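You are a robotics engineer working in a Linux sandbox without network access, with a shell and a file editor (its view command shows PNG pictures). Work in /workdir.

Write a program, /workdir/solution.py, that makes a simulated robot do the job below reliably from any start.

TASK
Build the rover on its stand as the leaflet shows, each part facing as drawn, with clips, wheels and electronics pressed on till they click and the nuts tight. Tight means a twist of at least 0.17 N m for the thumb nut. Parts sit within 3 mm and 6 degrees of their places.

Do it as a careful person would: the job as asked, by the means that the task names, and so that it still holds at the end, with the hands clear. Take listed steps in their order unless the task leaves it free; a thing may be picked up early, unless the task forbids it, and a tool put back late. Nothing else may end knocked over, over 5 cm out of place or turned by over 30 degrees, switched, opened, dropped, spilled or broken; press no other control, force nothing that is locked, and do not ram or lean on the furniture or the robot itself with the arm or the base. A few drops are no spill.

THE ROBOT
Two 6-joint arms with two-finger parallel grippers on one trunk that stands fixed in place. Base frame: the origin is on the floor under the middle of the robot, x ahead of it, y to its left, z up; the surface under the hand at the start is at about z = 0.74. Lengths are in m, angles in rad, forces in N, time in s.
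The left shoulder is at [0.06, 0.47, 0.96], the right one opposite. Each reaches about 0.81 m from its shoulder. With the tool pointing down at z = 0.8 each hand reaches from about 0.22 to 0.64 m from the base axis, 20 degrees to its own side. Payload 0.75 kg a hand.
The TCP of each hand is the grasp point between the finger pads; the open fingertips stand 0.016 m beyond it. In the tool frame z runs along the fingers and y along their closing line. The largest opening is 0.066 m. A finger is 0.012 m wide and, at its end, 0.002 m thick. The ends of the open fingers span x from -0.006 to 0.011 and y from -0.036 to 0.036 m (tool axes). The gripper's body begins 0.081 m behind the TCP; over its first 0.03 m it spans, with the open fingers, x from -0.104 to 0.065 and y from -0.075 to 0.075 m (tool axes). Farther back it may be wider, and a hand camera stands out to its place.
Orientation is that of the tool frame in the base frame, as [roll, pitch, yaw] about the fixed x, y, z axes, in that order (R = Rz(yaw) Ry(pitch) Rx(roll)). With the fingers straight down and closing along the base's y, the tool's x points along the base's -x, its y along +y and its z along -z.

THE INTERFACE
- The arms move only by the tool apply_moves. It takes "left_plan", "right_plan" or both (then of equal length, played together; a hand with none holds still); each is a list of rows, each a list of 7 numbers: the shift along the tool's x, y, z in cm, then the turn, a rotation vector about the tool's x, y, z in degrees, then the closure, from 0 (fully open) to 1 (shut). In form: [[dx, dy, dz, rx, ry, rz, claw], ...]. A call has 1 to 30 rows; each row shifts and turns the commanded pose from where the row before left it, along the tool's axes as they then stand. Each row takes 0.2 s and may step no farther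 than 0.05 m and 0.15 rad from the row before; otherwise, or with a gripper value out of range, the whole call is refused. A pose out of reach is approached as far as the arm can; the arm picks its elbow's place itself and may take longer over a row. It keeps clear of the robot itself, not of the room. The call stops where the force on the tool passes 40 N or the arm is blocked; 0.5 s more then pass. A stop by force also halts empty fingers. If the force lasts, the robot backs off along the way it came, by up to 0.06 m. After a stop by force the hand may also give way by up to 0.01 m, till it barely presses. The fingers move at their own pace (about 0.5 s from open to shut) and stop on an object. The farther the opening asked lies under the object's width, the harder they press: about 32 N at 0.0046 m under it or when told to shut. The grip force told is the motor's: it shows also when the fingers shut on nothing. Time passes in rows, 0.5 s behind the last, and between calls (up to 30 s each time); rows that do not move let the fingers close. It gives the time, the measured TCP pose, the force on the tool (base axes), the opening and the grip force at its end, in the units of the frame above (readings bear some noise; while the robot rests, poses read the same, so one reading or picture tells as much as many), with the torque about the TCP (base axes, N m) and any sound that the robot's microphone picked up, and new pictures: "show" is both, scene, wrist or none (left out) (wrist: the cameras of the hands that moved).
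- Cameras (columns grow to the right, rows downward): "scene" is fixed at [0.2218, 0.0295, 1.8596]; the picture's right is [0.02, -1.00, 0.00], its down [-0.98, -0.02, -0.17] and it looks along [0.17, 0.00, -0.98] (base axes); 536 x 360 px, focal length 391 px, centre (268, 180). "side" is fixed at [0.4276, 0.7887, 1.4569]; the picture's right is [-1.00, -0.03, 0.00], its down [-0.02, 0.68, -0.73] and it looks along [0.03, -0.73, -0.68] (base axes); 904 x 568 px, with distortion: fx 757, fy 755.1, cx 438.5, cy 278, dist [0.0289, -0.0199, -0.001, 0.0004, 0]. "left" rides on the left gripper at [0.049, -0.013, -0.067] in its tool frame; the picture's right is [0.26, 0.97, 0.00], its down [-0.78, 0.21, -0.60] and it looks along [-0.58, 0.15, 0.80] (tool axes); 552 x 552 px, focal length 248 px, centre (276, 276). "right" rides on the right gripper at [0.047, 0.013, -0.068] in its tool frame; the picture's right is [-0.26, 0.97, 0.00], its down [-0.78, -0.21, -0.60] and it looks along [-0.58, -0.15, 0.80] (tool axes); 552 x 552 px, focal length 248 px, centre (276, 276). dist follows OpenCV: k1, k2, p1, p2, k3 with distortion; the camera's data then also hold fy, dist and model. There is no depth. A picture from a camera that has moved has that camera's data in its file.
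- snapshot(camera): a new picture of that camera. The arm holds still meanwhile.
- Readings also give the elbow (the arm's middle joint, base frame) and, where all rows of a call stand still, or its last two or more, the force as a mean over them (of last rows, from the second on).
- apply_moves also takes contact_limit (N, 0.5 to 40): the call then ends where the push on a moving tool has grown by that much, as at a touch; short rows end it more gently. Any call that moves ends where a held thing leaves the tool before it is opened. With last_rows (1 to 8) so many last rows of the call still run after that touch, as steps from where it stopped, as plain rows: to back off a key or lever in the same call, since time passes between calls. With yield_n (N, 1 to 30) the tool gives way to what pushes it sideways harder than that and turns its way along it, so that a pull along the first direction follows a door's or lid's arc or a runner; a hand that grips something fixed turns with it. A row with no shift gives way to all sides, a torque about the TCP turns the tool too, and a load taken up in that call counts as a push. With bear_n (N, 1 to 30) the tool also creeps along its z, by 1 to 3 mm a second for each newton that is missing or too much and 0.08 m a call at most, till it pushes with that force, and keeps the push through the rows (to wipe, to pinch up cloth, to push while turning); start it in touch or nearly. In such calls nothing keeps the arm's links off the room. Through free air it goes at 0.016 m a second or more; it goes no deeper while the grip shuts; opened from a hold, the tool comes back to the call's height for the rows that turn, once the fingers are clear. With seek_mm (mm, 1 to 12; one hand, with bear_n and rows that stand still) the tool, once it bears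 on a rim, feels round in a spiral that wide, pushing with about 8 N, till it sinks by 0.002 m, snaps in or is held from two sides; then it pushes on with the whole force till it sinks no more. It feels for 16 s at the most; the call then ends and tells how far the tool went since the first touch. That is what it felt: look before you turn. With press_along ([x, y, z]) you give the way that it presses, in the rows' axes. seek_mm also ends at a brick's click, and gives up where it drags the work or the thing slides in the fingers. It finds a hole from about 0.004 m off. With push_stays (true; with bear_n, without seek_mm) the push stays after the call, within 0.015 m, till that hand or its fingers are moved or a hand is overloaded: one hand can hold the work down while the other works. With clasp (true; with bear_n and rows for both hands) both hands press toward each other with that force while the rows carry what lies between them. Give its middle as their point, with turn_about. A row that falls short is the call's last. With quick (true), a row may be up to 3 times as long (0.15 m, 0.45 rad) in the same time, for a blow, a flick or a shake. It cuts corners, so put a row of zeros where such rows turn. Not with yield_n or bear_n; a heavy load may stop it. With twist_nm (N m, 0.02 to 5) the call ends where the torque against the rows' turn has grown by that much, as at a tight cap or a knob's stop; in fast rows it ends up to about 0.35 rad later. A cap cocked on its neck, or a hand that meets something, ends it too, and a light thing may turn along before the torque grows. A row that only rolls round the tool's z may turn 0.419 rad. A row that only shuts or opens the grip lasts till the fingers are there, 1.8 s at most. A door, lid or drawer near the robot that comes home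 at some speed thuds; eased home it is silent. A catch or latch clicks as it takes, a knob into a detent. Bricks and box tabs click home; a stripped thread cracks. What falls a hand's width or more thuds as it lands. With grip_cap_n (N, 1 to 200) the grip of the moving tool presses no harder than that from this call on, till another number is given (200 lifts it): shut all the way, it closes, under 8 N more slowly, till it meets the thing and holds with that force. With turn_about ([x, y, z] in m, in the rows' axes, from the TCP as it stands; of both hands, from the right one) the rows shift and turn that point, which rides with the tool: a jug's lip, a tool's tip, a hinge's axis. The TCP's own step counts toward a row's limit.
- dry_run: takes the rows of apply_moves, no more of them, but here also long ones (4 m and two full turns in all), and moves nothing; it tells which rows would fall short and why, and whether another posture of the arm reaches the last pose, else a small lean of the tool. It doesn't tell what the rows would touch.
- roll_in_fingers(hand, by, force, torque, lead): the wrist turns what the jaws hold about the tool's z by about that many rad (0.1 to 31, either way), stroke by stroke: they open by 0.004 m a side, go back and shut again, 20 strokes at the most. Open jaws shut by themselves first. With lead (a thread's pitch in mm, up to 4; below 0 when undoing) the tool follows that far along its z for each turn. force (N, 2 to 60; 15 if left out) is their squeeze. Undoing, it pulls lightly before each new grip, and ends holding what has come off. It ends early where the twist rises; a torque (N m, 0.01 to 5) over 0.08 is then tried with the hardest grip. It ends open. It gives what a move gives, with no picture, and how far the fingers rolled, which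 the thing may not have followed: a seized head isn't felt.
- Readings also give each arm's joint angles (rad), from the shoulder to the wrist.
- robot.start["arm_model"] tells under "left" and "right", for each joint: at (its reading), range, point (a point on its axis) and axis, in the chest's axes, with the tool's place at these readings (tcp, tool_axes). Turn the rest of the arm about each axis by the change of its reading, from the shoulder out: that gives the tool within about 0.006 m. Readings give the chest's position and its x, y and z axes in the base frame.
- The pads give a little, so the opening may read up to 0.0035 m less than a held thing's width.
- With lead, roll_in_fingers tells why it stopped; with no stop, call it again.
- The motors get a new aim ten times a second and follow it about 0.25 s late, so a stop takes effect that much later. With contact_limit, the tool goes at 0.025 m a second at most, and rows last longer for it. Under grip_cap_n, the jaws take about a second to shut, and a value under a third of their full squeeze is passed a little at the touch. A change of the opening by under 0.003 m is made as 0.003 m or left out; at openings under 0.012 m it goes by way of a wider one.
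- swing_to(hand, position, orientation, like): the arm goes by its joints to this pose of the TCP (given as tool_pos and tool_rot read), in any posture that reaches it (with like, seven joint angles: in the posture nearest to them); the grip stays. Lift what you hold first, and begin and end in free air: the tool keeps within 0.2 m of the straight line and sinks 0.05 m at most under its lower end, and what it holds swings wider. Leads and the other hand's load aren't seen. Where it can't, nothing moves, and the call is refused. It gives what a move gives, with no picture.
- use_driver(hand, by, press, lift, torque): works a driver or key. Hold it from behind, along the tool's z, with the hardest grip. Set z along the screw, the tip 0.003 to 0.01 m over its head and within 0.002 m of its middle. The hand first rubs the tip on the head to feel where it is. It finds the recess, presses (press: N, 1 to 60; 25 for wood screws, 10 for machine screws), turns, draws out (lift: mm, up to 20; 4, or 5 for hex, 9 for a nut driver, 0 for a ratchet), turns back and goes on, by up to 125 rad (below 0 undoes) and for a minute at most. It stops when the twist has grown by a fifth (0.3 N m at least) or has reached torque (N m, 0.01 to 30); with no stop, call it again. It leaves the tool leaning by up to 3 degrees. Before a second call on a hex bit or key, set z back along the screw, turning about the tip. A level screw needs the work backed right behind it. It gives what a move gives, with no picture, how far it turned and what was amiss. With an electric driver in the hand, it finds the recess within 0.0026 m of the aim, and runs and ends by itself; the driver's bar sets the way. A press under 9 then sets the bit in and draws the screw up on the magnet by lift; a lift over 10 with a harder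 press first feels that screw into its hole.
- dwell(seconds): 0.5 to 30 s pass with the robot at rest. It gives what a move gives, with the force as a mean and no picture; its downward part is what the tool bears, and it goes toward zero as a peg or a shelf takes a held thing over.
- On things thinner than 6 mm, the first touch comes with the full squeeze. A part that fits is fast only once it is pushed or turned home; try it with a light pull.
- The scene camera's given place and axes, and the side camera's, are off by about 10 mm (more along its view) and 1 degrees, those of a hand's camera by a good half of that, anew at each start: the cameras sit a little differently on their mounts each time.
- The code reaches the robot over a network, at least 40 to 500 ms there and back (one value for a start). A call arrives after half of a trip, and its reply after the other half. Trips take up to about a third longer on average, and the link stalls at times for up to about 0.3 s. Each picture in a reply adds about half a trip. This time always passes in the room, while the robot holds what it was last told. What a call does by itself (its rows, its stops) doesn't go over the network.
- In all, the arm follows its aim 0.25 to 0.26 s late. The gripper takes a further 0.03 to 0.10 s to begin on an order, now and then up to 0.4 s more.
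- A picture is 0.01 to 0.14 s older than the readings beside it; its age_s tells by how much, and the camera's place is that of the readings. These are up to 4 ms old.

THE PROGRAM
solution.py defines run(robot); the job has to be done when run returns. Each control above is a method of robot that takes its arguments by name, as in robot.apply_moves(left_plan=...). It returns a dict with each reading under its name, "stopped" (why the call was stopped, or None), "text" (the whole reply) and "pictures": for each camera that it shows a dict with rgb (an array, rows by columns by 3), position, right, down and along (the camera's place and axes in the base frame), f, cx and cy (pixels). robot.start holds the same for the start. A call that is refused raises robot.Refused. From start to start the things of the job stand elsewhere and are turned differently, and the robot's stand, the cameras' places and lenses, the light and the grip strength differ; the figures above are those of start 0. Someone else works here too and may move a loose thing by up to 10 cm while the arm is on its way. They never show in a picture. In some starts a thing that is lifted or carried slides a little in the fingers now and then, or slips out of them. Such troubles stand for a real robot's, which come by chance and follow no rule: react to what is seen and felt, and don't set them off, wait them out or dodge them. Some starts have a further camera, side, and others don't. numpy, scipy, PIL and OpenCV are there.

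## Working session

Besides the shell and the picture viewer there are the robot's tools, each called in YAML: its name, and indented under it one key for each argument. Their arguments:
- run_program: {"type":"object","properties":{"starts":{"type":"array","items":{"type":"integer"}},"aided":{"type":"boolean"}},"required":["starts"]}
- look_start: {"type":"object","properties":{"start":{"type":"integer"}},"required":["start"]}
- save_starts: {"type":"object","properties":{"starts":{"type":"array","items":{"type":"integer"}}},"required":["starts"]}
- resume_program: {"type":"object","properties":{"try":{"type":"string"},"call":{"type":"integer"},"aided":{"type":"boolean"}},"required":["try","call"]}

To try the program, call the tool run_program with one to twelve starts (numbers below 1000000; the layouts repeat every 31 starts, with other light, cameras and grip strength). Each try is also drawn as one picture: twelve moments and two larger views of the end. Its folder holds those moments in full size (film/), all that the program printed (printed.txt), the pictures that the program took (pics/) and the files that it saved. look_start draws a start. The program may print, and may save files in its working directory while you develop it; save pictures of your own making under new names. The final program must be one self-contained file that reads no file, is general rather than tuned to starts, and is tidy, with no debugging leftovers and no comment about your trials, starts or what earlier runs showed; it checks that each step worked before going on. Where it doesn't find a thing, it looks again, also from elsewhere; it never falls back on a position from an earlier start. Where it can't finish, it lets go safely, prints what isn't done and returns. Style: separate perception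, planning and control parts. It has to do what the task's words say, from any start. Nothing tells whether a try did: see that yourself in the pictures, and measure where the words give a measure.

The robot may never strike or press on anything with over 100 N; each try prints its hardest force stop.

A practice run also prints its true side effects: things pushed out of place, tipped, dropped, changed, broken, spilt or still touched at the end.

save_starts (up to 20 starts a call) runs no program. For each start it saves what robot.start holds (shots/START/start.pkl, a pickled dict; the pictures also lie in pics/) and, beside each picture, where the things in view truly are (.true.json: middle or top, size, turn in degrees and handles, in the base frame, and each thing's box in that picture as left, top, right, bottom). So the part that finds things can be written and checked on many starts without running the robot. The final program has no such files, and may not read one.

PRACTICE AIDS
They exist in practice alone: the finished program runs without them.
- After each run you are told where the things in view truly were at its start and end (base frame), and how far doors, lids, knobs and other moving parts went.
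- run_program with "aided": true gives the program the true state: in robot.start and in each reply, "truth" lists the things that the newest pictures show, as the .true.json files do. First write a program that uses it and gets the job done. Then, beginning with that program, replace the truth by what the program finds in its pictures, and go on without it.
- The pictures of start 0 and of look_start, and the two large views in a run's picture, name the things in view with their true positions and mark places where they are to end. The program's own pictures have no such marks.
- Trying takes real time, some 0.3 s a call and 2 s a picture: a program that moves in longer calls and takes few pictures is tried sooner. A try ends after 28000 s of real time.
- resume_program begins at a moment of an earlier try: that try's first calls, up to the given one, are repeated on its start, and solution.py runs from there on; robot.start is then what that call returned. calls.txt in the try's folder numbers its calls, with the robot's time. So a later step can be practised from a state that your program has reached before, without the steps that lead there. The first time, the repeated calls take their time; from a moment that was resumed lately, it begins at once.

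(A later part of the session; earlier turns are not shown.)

```bash
cd /workdir; ls; wc -l src/*.py
```

```text
build.sh
dev
pics
res.py
res.sh
runs
shots
solution.py
src
start0
stocks
tmp
   214 src/a_geometry.py
   263 src/b_models.py
   118 src/b_zrobot.py
   367 src/c_vision.py
   317 src/d_map.py
   205 src/e_finder.py
   149 src/f_planning.py
   274 src/f_transfer.py
   209 src/g_control.py
   147 src/h_job.py
   321 src/i_handling.py
   184 src/j_build.py
  2768 total
```

```bash
cd /workdir; cat src/f_transfer.py
```

```text
# ======================================================================================
# Planning: grasps, and chains of transfers that bring a part to its seat
# ======================================================================================

STROKE_STEP = 8 * DEG


class Grasp:
    """One way to pinch a kind of part; T is the tool's pose in the part's frame."""

    def __init__(self, T, width, cost):
        self.T, self.width, self.cost = T, width, cost
        self.opening = min(OPENING, round(width + 11))


@functools.lru_cache(maxsize=None)
def grasps_of(kind, pinches=None):
    grasps, itself = [], Thing(kind.body, np.eye(4))
    for (middle, axis, width, cost), sign, step in itertools.product(pinches or kind.pinches, SIDES, range(72)):
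        y, z = sign * np.array(axis), rot(step * 5 * DEG * np.array(axis)) @ np.roll(axis, 1)
        R = np.c_[np.cross(y, z), y, z]
        grasp = Grasp(pose(middle - R @ PAD, R), width, cost)
        if kind is WHEEL and z[2] > -0.6 or kind.axle is EZ and sign < 0:
            continue
        if (clearance(Thing(gripper_shape("left", grasp.opening), grasp.T), itself) > 0.6
                and clearance(Thing(gripper_shape("left", round(width)), grasp.T), itself) > -0.8):
            grasps.append(grasp)
    return grasps


class Stop:
    """A pose in which a part is taken up or put down: on the table, or in a seat on a host at a known pose.

    becomes: the stop into which a part sinks when it is let go here.
    """

    def __init__(self, T, seat=None, twists=(0,), becomes=None):
        self.T, self.seat, self.twists, self.becomes = T if seat is None else T @ seat.T, seat, twists, becomes or self
        self.way = -EZ if seat is None else T[:3, :3] @ seat.way
        self.out = -self.way * (25 if seat is None else seat.depth + 5)

    def poses(self, kind):
        """The part's poses that will do here, and their costs. Closing fingers may twist a loose part a little."""
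        poses = [spin(angle * EZ, apply(self.T, kind.shape.centre)) @ self.T @ kind.symmetries for angle in self.twists]
        return np.vstack(poses), np.repeat(np.abs(self.twists) * 15, len(kind.symmetries))


def parking_spots(kind, obstacles, table, shoulders):
    """Roomy places on the table: some that both arms reach, and some that suit each one."""
    cell, corner = 5.0, np.array([150.0, -750.0])
    free = np.zeros((300, 150), np.uint8)

    def paint(points, value):
        cv2.fillConvexPoly(free, cv2.convexHull(np.rint((points[:, :2] - corner) / cell).astype(np.int32)), value)

    paint(table, 1)
    inside = cv2.distanceTransform(free, cv2.DIST_L2, 5) * cell
    free[:] = 1
    for thing in obstacles:
        paint(apply(thing.T, thing.shape.corners), 0)
    room = np.minimum(cv2.distanceTransform(free, cv2.DIST_L2, 5) * cell, np.where(inside > 0, inside + 25, 0))
    spots = np.moveaxis(np.mgrid[:300, :150][::-1], 0, -1) * cell + corner
    reach = np.linalg.norm(spots[..., None, :] - np.array(shoulders)[:, :2], axis=-1)
    least = np.sort(kind.shape.high - kind.shape.low)[1] / 2 + 8
    worth = np.where(room > least, np.minimum(room - kind.shape.radius, 35), -np.inf)
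    chosen = []
    for awkward, count in ((reach.max(-1) - 540, 4), (np.abs(reach[..., 0] - 430) - 60, 3), (np.abs(reach[..., 1] - 430) - 60, 3)):
        score = worth - 0.4 * np.maximum(awkward, 0) - 0.02 * np.abs(spots[..., 1])
        for _ in range(count):
            best = np.unravel_index(score.argmax(), score.shape)
            if np.isfinite(score[best]):
                chosen.append(spots[best])
                score = np.where(np.linalg.norm(spots - spots[best], axis=-1) < 45, -np.inf, score)
    return chosen


def parking_stops(kind, spots):
    stops = []
    for spot, (number, rest) in itertools.product(spots, enumerate(kind.rests)):
        for T in kind.headings(rest, 18):
            stops.append(Stop(placed(T, *spot, 0)))
            if number in kind.leans:
                stops.append(Stop(kind.grounded(stops[-1].T @ spin(kind.leans[number], kind.shape.centre)), becomes=stops[-1]))
    return stops


class Visit:
    """A hand at a stop: with which grasp, in which tool pose, and which loose parts are in its way."""

    def __init__(self, stop, arm, grasp, T, blockers):
        self.stop, self.arm, self.grasp, self.T, self.blockers = stop, arm, grasp, T, blockers

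    def space(self, kind):
        """What the hand and the part take up there."""
        return [Thing(gripper_shape(self.arm.hand, self.grasp.opening), self.T), Thing(kind.body, self.stop.T)]


class Transfers:
    """Searches for the cheapest chain of transfers, testing for collisions only what seems worth it.

    Stops come in the order: start, parking stops, goals. A hold is an arm with a grasp.
    """

    TRANSFER, BLOCKER, UNTESTED = 3.0, 7.0, 0.3

    def __init__(self, kind, holds, start, parking, goals, room, keep_out):
        self.kind, self.holds, self.room, self.keep_out = kind, holds, room, keep_out
        self.stops, self.goals = [start] + parking + goals, len(goals)
        self.becomes = np.array([self.stops.index(stop.becomes) for stop in self.stops])
        self.grips = np.array([grasp.T for _, grasp in holds])
        self.cost = [self.estimate(stop) + self.UNTESTED for stop in self.stops]
        self.edges, self.tested, self.fits = np.array([cost.min(0) for cost in self.cost]), {}, {}
        self.prices = np.array([grasp.cost for _, grasp in holds]) + self.TRANSFER

    def estimate(self, stop):
        """The cost of each symmetry and hold at a stop, as far as reach and the table decide it."""
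        poses, extra = stop.poses(self.kind)
        tools = poses[:, None] @ self.grips
        cost = np.full(tools.shape[:2], np.inf, np.float32)
        for arm in {arm for arm, _ in self.holds}:
            chosen = (tools[..., 2, 2] < -0.4) & (np.abs(tools[..., 2, 1]) < 0.3) & [a is arm for a, _ in self.holds]
            T = tools[chosen]
            raised = T.copy()
            raised[:, :3, 3] += stop.out + 8 * EZ
            q, above = arm.chain.solve(T), arm.chain.solve(raised)
            bulk = np.vstack([solid.corners for solid in gripper_shape(arm.hand, 30).solids[4:]])
            height = (T[:, 2, :3] @ bulk.T).min(1, initial=np.inf) + T[:, 2, 3] - TABLE_Z
            sight = unit(PAD - arm.calibration.mount()[:3, 3])
            own = (arm.chain.strain(q) + arm.chain.strain(above) / 2 + 1.5 * (1 + T[:, 2, 2]) + 10 * T[:, 2, 1] ** 2
                   + (0.2 if stop.seat is None else 0.6) * (1 - (T[:, 2, :3] @ sight) ** 2))
            for failed in stop.seat.failures if stop.seat else ():
                own = own + 2 * np.exp(-3 * ((T[:, :3, :3] - failed[:3, :3]) ** 2).sum((1, 2)))
            cost[chosen] = np.where((height > 6) & (np.abs(q - above).max(1) < 0.8), own, np.inf)
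        return cost + extra[:, None]

    def toll(self, things, least, room):
        """The cost of tight room around things, and the loose parts that touch them."""
        cost, blockers = 0.0, set()
        for thing in things:
            for obstacle, distance in room.within(thing, 8):
                if distance >= least:
                    cost = max(cost, 1.5 * ((8 - distance) / 8) ** 2)
                elif obstacle.part is not None and obstacle.part.loose():
                    blockers.add(obstacle.part)
                else:
                    return np.inf, set()
        return cost + self.BLOCKER * len(blockers), blockers

    def test(self, number, symmetry, hold):
        stop, (arm, grasp) = self.stops[number], self.holds[hold]
        if number not in self.fits:
            parked = [Thing(self.kind.body, stop.T)] if 0 < number < len(self.stops) - self.goals else []
            self.fits[number] = self.toll(parked, 5, self.room)
            self.cost[number] += self.fits[number][0] + self.toll(parked, 8, self.keep_out)[0]
            self.edges[number] = self.cost[number].min(0)
            return
        T, shape = stop.poses(self.kind)[0][symmetry] @ grasp.T, gripper_shape(arm.hand, grasp.opening)
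        height = height_over_table(Thing(shape, T))
        cost, blockers = np.inf, set()
        if height > 0.7:
            cost, blockers = self.toll([Thing(shape, pose(rise * EZ) @ T) for rise in (0, 18, 45)], 1.0, self.room)
        self.cost[number][symmetry, hold] += cost + 0.3 * max(0.0, 3 - height) - self.UNTESTED
        self.edges[number, hold] = self.cost[number][:, hold].min()
        self.tested[number, symmetry, hold] = Visit(stop, arm, grasp, T, blockers | self.fits[number][1])

    def cheapest(self, in_hand, fewest):
        """The cost and the stop and hold of each visit of the best chain by the costs known so far."""
        reached, rounds, best = np.r_[0, np.full(len(self.stops) - 1, np.inf)], [], (np.inf, [])
        for count in range(1, 5):
            taking = reached[:, None] + self.edges[self.becomes]
            if in_hand and count == 1:
                taking[0] = np.r_[0, np.full(len(self.holds) - 1, np.inf)]
            origin = taking.argmin(0)
            putting = taking.min(0) + self.prices + self.edges
            rounds.append((origin, putting.argmin(1)))
            reached = putting.min(1)
            stop = len(self.stops) - self.goals + reached[-self.goals:].argmin()
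            if count >= fewest and reached[stop] < best[0]:
                best = (reached[stop], [])
                for origins, holds in rounds[::-1]:
                    hold = holds[stop]
                    best[1][:0] = [(self.becomes[origins[hold]], hold), (stop, hold)]
                    stop = origins[hold]
            reached[0] = reached[-self.goals:] = np.inf
            if reached.min() + self.TRANSFER > best[0]:
                break
        return best

    def search(self, in_hand=False, fewest=1):
        """The cost and the visits of the best chain. in_hand: the first hold has the part already."""
        for _ in range(2500):
            cost, chain = self.cheapest(in_hand, fewest)
            keys = [(stop, self.cost[stop][:, hold].argmin(), hold) for stop, hold in chain[in_hand:]]
            open_keys = [key for key in keys if key not in self.tested]
            if not open_keys:
                return cost, [self.tested[key] for key in keys]
            for key in open_keys:
                self.test(*key)
        return np.inf, []


def plan_pinch(arms, part, obstacles, pinches=None):
    """The cost and the visits for pinching a part where it is, among these obstacles."""
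    holds = [(arm, grasp) for arm in arms for grasp in grasps_of(part.kind, pinches)]
    stop, room = Stop(part.T), Room(obstacles)
    return Transfers(part.kind, holds, stop, [], [stop], room, room).search()


def plan_transfers(world, arms, part, goals, holder=None, aside=False, keep_out=()):
    """The visits that bring a part to one of the goals. holder: the arm that has it; aside: by way of the table."""
    holds = [(arm, grasp) for arm in arms for grasp in grasps_of(part.kind)]
    if holder:
        holds.insert(0, (holder, Grasp(inv(part.T), part.width, 0)))
    obstacles, keep_out = world.obstacles(part), [*world.unsafe(), *keep_out]
    if part.seat:
        start = Stop(part.T @ inv(part.seat.T), part.seat)
    else:
        start = Stop(np.eye(4) if holder else part.T, None, np.arange(-2, 3) * 7 * DEG if part.kind.axle is None else (0,))
    rooms = Room(obstacles), Room(keep_out)
    cost, visits = (np.inf, []) if aside else Transfers(part.kind, holds, start, [], goals, *rooms).search(bool(holder))
    if cost > 2 * Transfers.TRANSFER + 1:
        shoulders = [arm.chain.shoulder for arm in arms]
        spots = parking_spots(part.kind, obstacles + keep_out, world.table, shoulders)
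        search = Transfers(part.kind, holds, start, parking_stops(part.kind, spots), goals, *rooms)
        cost, visits = search.search(bool(holder), 1 + aside)
        if cost > 3 * Transfers.TRANSFER + 10:
            fixed = [thing for thing in obstacles if thing.part is None or not thing.part.loose()]
            spots += parking_spots(part.kind, fixed + keep_out, world.table, shoulders)[:4]
            search = Transfers(part.kind, holds, start, parking_stops(part.kind, spots), goals, *rooms)
            cost, visits = search.search(bool(holder), 1 + aside)
    note("plan", part.kind.name, round(float(cost), 1), *[f"| {v.arm.hand[0]} w{v.grasp.width:.0f} {v.stop.T[:3, 3].round()} tilt {angle_between(v.T[:3, 2], -EZ) / DEG:.0f} {[b.kind.name for b in v.blockers] or ''}" for v in visits])  #D
    return cost, visits


def plan_unloading(world, arm):
    """A tool pose in which a load, however it hangs in the fingers, is just over a free place; or None."""
    obstacles, tool = world.obstacles(), arm.tool()
    router = Router(arm.chain, arm.bodies(), Room(obstacles))
    spots = parking_spots(arm.held.kind, obstacles + world.unsafe(), world.table, [arm.chain.shoulder] * 2)
    for spot, yaw in itertools.product(spots, (0, 30, -30, 60, -60, 90, -90, 135, -135, 180)):
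        T = spin(yaw * DEG * EZ) @ tool
        height = min(height_over_table(Thing(body.shape, T @ body.T)) for body in arm.bodies())
        T = pose([*spot - apply(T @ arm.held.T, arm.held.shape.centre)[:2], 2 - height]) @ T
        q = arm.chain.solve(np.array([T, pose(20 * EZ) @ T]))
        if arm.chain.allows(q).all() and router.margin(q, 1) >= 1:
            return T
    return None


def plan_stroke(world, arms, nut):
    """The arm and its tool's poses, a step of turning apart and in the nut's frame, for the best stroke to screw it on."""
    room, best = Room(world.obstacles(nut)), (np.inf, None, None)
    for arm, grasp in itertools.product(arms, grasps_of(NUT)):
        if grasp.T[2, 2] > -0.45 or grasp.cost:
            continue
        tools = np.array([spin(-k * STROKE_STEP * EZ) @ pose(EZ) @ grasp.T for k in range(70)])
        q = arm.chain.solve(nut.T @ tools)
        strain = np.maximum(arm.chain.strain(q), arm.chain.strain(arm.chain.solve(pose(30 * EZ) @ nut.T @ tools)))

        @functools.lru_cache(maxsize=None)
        def clear(k, opening, rise):
            return room.around(Thing(gripper_shape(arm.hand, opening), pose(rise * EZ) @ nut.T @ tools[k]), 2) >= 2

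        windows = [(5 / (j - i) ** 0.7 + strain[i:j + 1].mean() + 0.2 * strain[i:j + 1].max() + 1 + grasp.T[2, 2], i, j)
                   for i in range(45) for j in range(i + 4, i + 26) if np.abs(np.diff(q[i:j + 1], axis=0)).max() < 0.4]
        for cost, i, j in sorted(windows):
            if cost >= best[0]:
                break
            if all(clear(k % 45, 24, -1) and clear(k % 45, 32, 9) for k in range(i, j + 1)) and clear(i, 32, -1):
                best = (cost, arm, tools[i:j + 1])
    note("stroke", round(best[0], 2), best[1] and (best[1].hand, len(best[2]), round(angle_between(best[2][0][:3, 2], -EZ) / DEG)))  #D
    return best[1:]
```

```bash
cd /workdir; cat src/b_zrobot.py src/f_planning.py
```

```text
# ======================================================================================
# Model of the robot
# ======================================================================================

HANDS = ("left", "right")
OPENING = 66.0
FINGERTIP, PAD = np.array([3.0, 0.0, 16.0]), np.array([3.0, 0.0, 12.0])


def turns(axis, angles):
    """Rotations about one coordinate axis."""
    R = np.zeros(np.shape(angles) + (3, 3))
    i, j = (axis + 1) % 3, (axis + 2) % 3
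    R[..., axis, axis], R[..., i, i], R[..., j, j] = 1, np.cos(angles), np.cos(angles)
    R[..., j, i], R[..., i, j] = np.sin(angles), -np.sin(angles)
    return R


class Chain:
    """Kinematics of one arm: waist, shoulder, elbow and a wrist of three joints. Works on batches."""

    AXES = (2, 1, 1, 2, 1, 2)
    LINKS = np.array([(0, 0, 0), (59.6, 0, 300), (0, 0, 300), (0, 0, 0), (0, 0, 0), (0, 0, 200)])
    LOW = np.array([-2.0, -1.7, 0.4, -2.95, 0.25, -2.97])
    HIGH = np.array([2.0, 1.205, 2.9, 2.95, 2.13, 2.97])
    MASSES = {1: (0.8, (20, 0, 200)), 2: (0.75, (0, 0, 170)), 5: (0.75, (-20, 0, 90))}

    def __init__(self, shoulder):
        self.shoulder = np.array(shoulder, float)

    def links(self, q):
        """A point on each joint's axis, the axes, the weight's torque about them (N m) and the tool's pose."""
        q = np.asarray(q, float)
        R, p = np.broadcast_to(np.eye(3), q.shape[:-1] + (3, 3)), np.broadcast_to(self.shoulder, q.shape[:-1] + (3,))
        origins, axes, torque = np.zeros(q.shape + (3,)), np.zeros(q.shape + (3,)), np.zeros(q.shape)
        for j, axis in enumerate(self.AXES):
            origins[..., j, :], axes[..., j, :] = p, R[..., axis]
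            R = R @ turns(axis, q[..., j])
            if j in self.MASSES:
                mass, centre = self.MASSES[j]
                lever = (p + R @ np.array(centre, float))[..., None, :] - origins
                torque += 0.00981 * mass * (axes[..., 1] * lever[..., 0] - axes[..., 0] * lever[..., 1])
            p = p + R @ self.LINKS[j]
        T = np.zeros(q.shape[:-1] + (4, 4))
        T[..., :3, :3], T[..., :3, 3], T[..., 3, 3] = R, p, 1
        return origins, axes, torque, T

    def tool(self, q):
        return self.links(q)[3]

    def solve(self, T):
        """Joint angles for tool poses; a pose too far away is neared with the elbow at its limit, which allows() rejects."""
        wrist = T[..., :3, 3] - self.LINKS[5, 2] * T[..., :3, 2] - self.shoulder
        upper, fore, crank = norm(self.LINKS[1]), self.LINKS[2, 2], np.arctan2(self.LINKS[1, 0], self.LINKS[1, 2])
        bend = np.arccos(np.clip(((wrist ** 2).sum(-1) - upper ** 2 - fore ** 2) / (2 * upper * fore), -1, 1))
        bend = np.maximum(bend, self.LOW[2] - crank - 1e-6)
        waist, elbow = np.arctan2(wrist[..., 1], wrist[..., 0]), bend + crank
        shoulder = (np.arctan2(np.hypot(wrist[..., 0], wrist[..., 1]), wrist[..., 2]) - crank
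                    - np.arctan2(fore * np.sin(bend), upper + fore * np.cos(bend)))
        M = turns(1, -shoulder - elbow) @ turns(2, -waist) @ T[..., :3, :3]
        return np.stack([waist, shoulder, elbow, np.arctan2(M[..., 1, 2], M[..., 0, 2]),
                         np.arccos(np.clip(M[..., 2, 2], -1, 1)), np.arctan2(M[..., 2, 1], -M[..., 2, 0])], -1)

    def allows(self, q):
        return ((q > self.LOW) & (q < self.HIGH)).all(-1)

    def strain(self, q):
        """How awkward postures are: close to a limit, stretched or with the wrist nearly straight."""
        room = np.minimum(q - self.LOW, self.HIGH - q)
        cost = (np.clip(1 - room / [0.2, 0.15, 0.35, 0.5, 0.4, 0.2], 0, 1) ** 2).sum(-1) + 0.1 * np.abs(q[..., 3])
        return np.where(self.allows(q), cost, np.inf)


def finger_pieces(opening, margin=0.0):
    """The tapering ends of both fingers, in the tool's frame."""
    wider = margin * np.array([-1, 1])
    return [(np.vstack([box((-2, 8) + wider, k * (opening / 2 + np.array([0.15, 1.75]) + wider), (16 + margin,)),
                        box((-18.6, 17.7) + 2 * wider, k * (opening / 2 + np.array([4.5, 22.2]) + 2 * wider), (-32,))]),
             "black") for k in SIDES]


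def finger_root_pieces(opening):
    levels = [((-18.6, 17.7), (4.5, 22.2), -32), ((-25, 28), (5, 25), -41), ((-28, 28), (6, 25), -55),
              ((-20, 20), (3, 25), -73)]
    return [(np.vstack([box(x, k * (opening / 2 + np.array(y)), (z,)) for x, y, z in levels]), "black") for k in SIDES]


def finger_shape(opening, margin=0.0):
    return Shape(finger_pieces(opening, margin), 1.5)


def finger_root_shape(opening):
    return Shape(finger_root_pieces(opening), 50)


@functools.lru_cache(maxsize=None)
def gripper_shape(hand, opening):
    """Fingers, rail, motor, wrist, the housing behind and the camera in front."""
    camera = -15 if hand == "left" else 15
    body = [box((-24, 24), (-78, 78), (-102, -70)), box((-38, 30), (-30, 30), (-225, -100)),
            np.vstack([box((-109,), (-26, 26), (-120, -86)), box((-36,), (-26, 26), (-145, -100))]),
            np.vstack([box((43, 70), (camera - 15, camera + 15), (-95, -64)),
                       box((22,), (camera - 7, camera + 7), (-90, -76))])]
    return Shape(finger_pieces(opening) + finger_root_pieces(opening) + [(corners, "black") for corners in body], 5)


@functools.lru_cache(maxsize=None)
def limb_shape():
    """Upper arm or forearm, from the joint at its root, in short lengths."""
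    return Shape([(rod(42, (z, z + 40), sides=8), "black") for z in range(-20, 280, 40)], 50)


def trunk_shape():
    """The platform that carries the arms, and their feet."""
    feet = [(rod(105, (800, 990), (60, 470 * k)), "black") for k in SIDES]
    return Shape(feet + [(box((-100, 182), (-680, 680), (760, 845)), "black")], 20)


# ======================================================================================
# Planning: room around the hand, routes and viewpoints
# ======================================================================================

FAR = 30.0


def clearance(a, b):
    """The least distance between two things (below 0 if they overlap), or FAR if it is more."""
    to_a = inv(a.T) @ b.T
    spheres = a.shape.distances(apply(to_a, b.shape.centres)) - b.shape.radii
    near_a, near_b = (spheres < FAR).any(1), (spheres < FAR).any(0)
    if not near_a.any():
        return FAR
    least = FAR
    for shape, chosen, points in ((a.shape, near_a, apply(to_a, b.shape.probes)),
                                  (b.shape, near_b, apply(inv(to_a), a.shape.probes))):
        centres, radii = shape.centres[chosen], shape.radii[chosen, None]
        low, high = np.maximum((centres - radii).min(0), shape.low), np.minimum((centres + radii).max(0), shape.high)
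        points = points[((points > low - least) & (points < high + least)).all(1)]
        if len(points):
            least = min(least, float(shape.distances(points, chosen).min()))
    return least


class Room:
    """Tells how much room moving things have among obstacles."""

    def __init__(self, obstacles):
        self.obstacles = obstacles
        corners = [apply(thing.T, thing.shape.corners) for thing in obstacles]
        self.low, self.high = np.array([c.min(0) for c in corners]), np.array([c.max(0) for c in corners])

    def around(self, thing, enough=-np.inf):
        """The least distance to an obstacle; the search ends early once it is under enough."""
        corners = apply(thing.T, thing.shape.corners)
        apart = np.maximum(self.low - corners.max(0), corners.min(0) - self.high).max(1)
        least = FAR
        for number in np.argsort(apart):
            if apart[number] >= least or least < enough:
                break
            least = min(least, clearance(thing, self.obstacles[number]))
        return least

    def within(self, thing, distance):
        """The obstacles that are nearer than a distance, and how near."""
        corners = apply(thing.T, thing.shape.corners)
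        apart = np.maximum(self.low - corners.max(0), corners.min(0) - self.high).max(1)
        pairs = [(self.obstacles[k], clearance(thing, self.obstacles[k])) for k in np.flatnonzero(apart < distance)]
        return [(obstacle, room) for obstacle, room in pairs if room < distance]


def height_over_table(thing):
    return float((thing.shape.corners @ thing.T[2, :3]).min() + thing.T[2, 3] - TABLE_Z)


def straight(chain, T, shift, step=8.0):
    """Postures that move the tool from a pose along a line, as nearly as the joints allow."""
    shares = np.linspace(0, 1, max(2, int(np.ceil(norm(shift) / step)) + 1))
    poses = np.repeat(T[None], len(shares), 0)
    poses[:, :3, 3] += shares[:, None] * shift
    q = chain.solve(poses)
    q[:, [3, 5]] = np.unwrap(q[:, [3, 5]], axis=0)
    return np.clip(q, chain.LOW + 1e-6, chain.HIGH - 1e-6)


def sweep(start, end, step=20.0):
    """Postures on the way from one to another, about a step apart at the hand."""
    length = np.abs(end - start) @ [600, 600, 500, 150, 250, 110]
    return start + (end - start) * np.linspace(0, 1, int(length / step) + 2)[:, None]


class Router:
    """Finds free ways for a hand and what it holds. Bodies are things placed in the tool's frame."""

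    RISES = (0, 45, 90, 150, 230)

    def __init__(self, chain, bodies, room):
        self.chain, self.bodies, self.room = chain, bodies, room

    def margin(self, postures, enough):
        least = FAR
        for T in self.chain.tool(np.array(postures)):
            for body in self.bodies:
                moved = Thing(body.shape, T @ body.T)
                least = min(least, height_over_table(moved), self.room.around(moved, enough))
            if least < enough:
                break
        return least

    def headroom(self, T, shift):
        """The least room around the bodies as they shift from a pose and then rise."""
        way = [shift / 2] + [shift + rise * EZ for rise in range(0, 100, 12)]
        return min(self.room.around(Thing(body.shape, pose(step) @ T @ body.T)) for step in way for body in self.bodies)

    def sidestep(self, T):
        """The shift that takes the bodies out from under what would keep them from rising."""
        shifts = [length * rot(k * 30 * DEG * EZ) @ EX + 3 * EZ for length in (12, 24, 40, 60) for k in range(12)]
        return max(shifts, key=lambda shift: min(self.headroom(T, shift), 7) - norm(shift) / 25)

    def exits(self, q, safe):
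        """Ways up from a posture that come no nearer to anything than is safe, or than it is already."""
        T, needed, ways = self.chain.tool(q), min(self.margin([q], -5) - 1.5, safe), []
        for rise in self.RISES:
            way = np.vstack([q, straight(self.chain, T, rise * EZ, 15)[1:]]) if rise else q[None]
            if rise and (np.abs(np.diff(way, axis=0)).max() > 0.6 or self.margin(way[len(ways[-1]):], needed) < needed):
                break
            ways.append(way)
        return ways

    def route(self, start, end):
        """Legs from one posture to another, or None."""
        for (safe, wanted), folded in itertools.product(((5, 22), (5, 9), (0, 9), (-3, 4)), (False, True)):
            pairs = itertools.product(self.exits(start, safe), self.exits(end, safe))
            for up, down in sorted(pairs, key=lambda pair: len(pair[0]) + len(pair[1])):
                stops = [up[-1], down[-1]]
                if folded:
                    stops[1:1] = [np.r_[q[0], -0.55, 1.9, q[3:]] for q in stops]
                if self.margin(stops, wanted) < wanted:
                    continue
                if all(self.margin(sweep(a, b), wanted) >= wanted for a, b in zip(stops, stops[1:])):
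                    return [leg for leg in [up, *zip(stops, stops[1:]), down[::-1]] if len(leg) > 1]
        return None


def search_pattern(way, span):
    """Offsets across a direction at which to feel for a seat, in widening rings, and turns for a part with a wide span."""
    R, turn = turn_onto(EZ, way), 1.6 / span if span > 40 else 0.0
    offsets = [R @ [radius * np.cos(a), radius * np.sin(a), 0] for radius, count in ((0, 1), (0.9, 6), (1.8, 9))
               for a in np.arange(count) * 2 * np.pi / count]
    centred = [(offsets[0], share * turn) for share in ((0, 0, 1, -1) if turn else (0, 0))]
    return centred + list(zip(offsets[1:], itertools.cycle((0, turn / 2, -turn / 2))))


def viewpoints(chain, mount, target, distance, direction, near, roll=None):
    """Postures, the best first, in which the camera has a point in the clear part of its picture."""
    aim = mount[:3, :3] @ unit([0, -0.38, 1])
    leans = [rot(lean * DEG * np.array([np.cos(a), np.sin(a), 0])) for lean in (0, 10, 20, 30, 42, 55)
             for a in np.arange(12 if lean else 1) * np.pi / 6]
    rolls = turns(2, np.arange(18) * np.pi / 9) @ turn_onto(aim, EZ)
    R = (turn_onto(EZ, direction) @ np.array(leans)[:, None] @ rolls).reshape(-1, 3, 3)
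    poses = np.repeat(np.eye(4)[None], len(R), 0)
    poses[:, :3, :3], poses[:, :3, 3] = R, target - R @ (aim * distance + mount[:3, 3])
    q = chain.solve(poses)
    cost = chain.strain(q) + 2.5 * np.arccos(np.clip(R @ aim @ unit(direction), -1, 1))
    cost += 0.1 * np.abs(q - near).sum(1) if roll is None else 0.6 * np.abs(q[:, 5] - roll)
    return [q[k] for k in np.argsort(cost) if np.isfinite(cost[k])]
```

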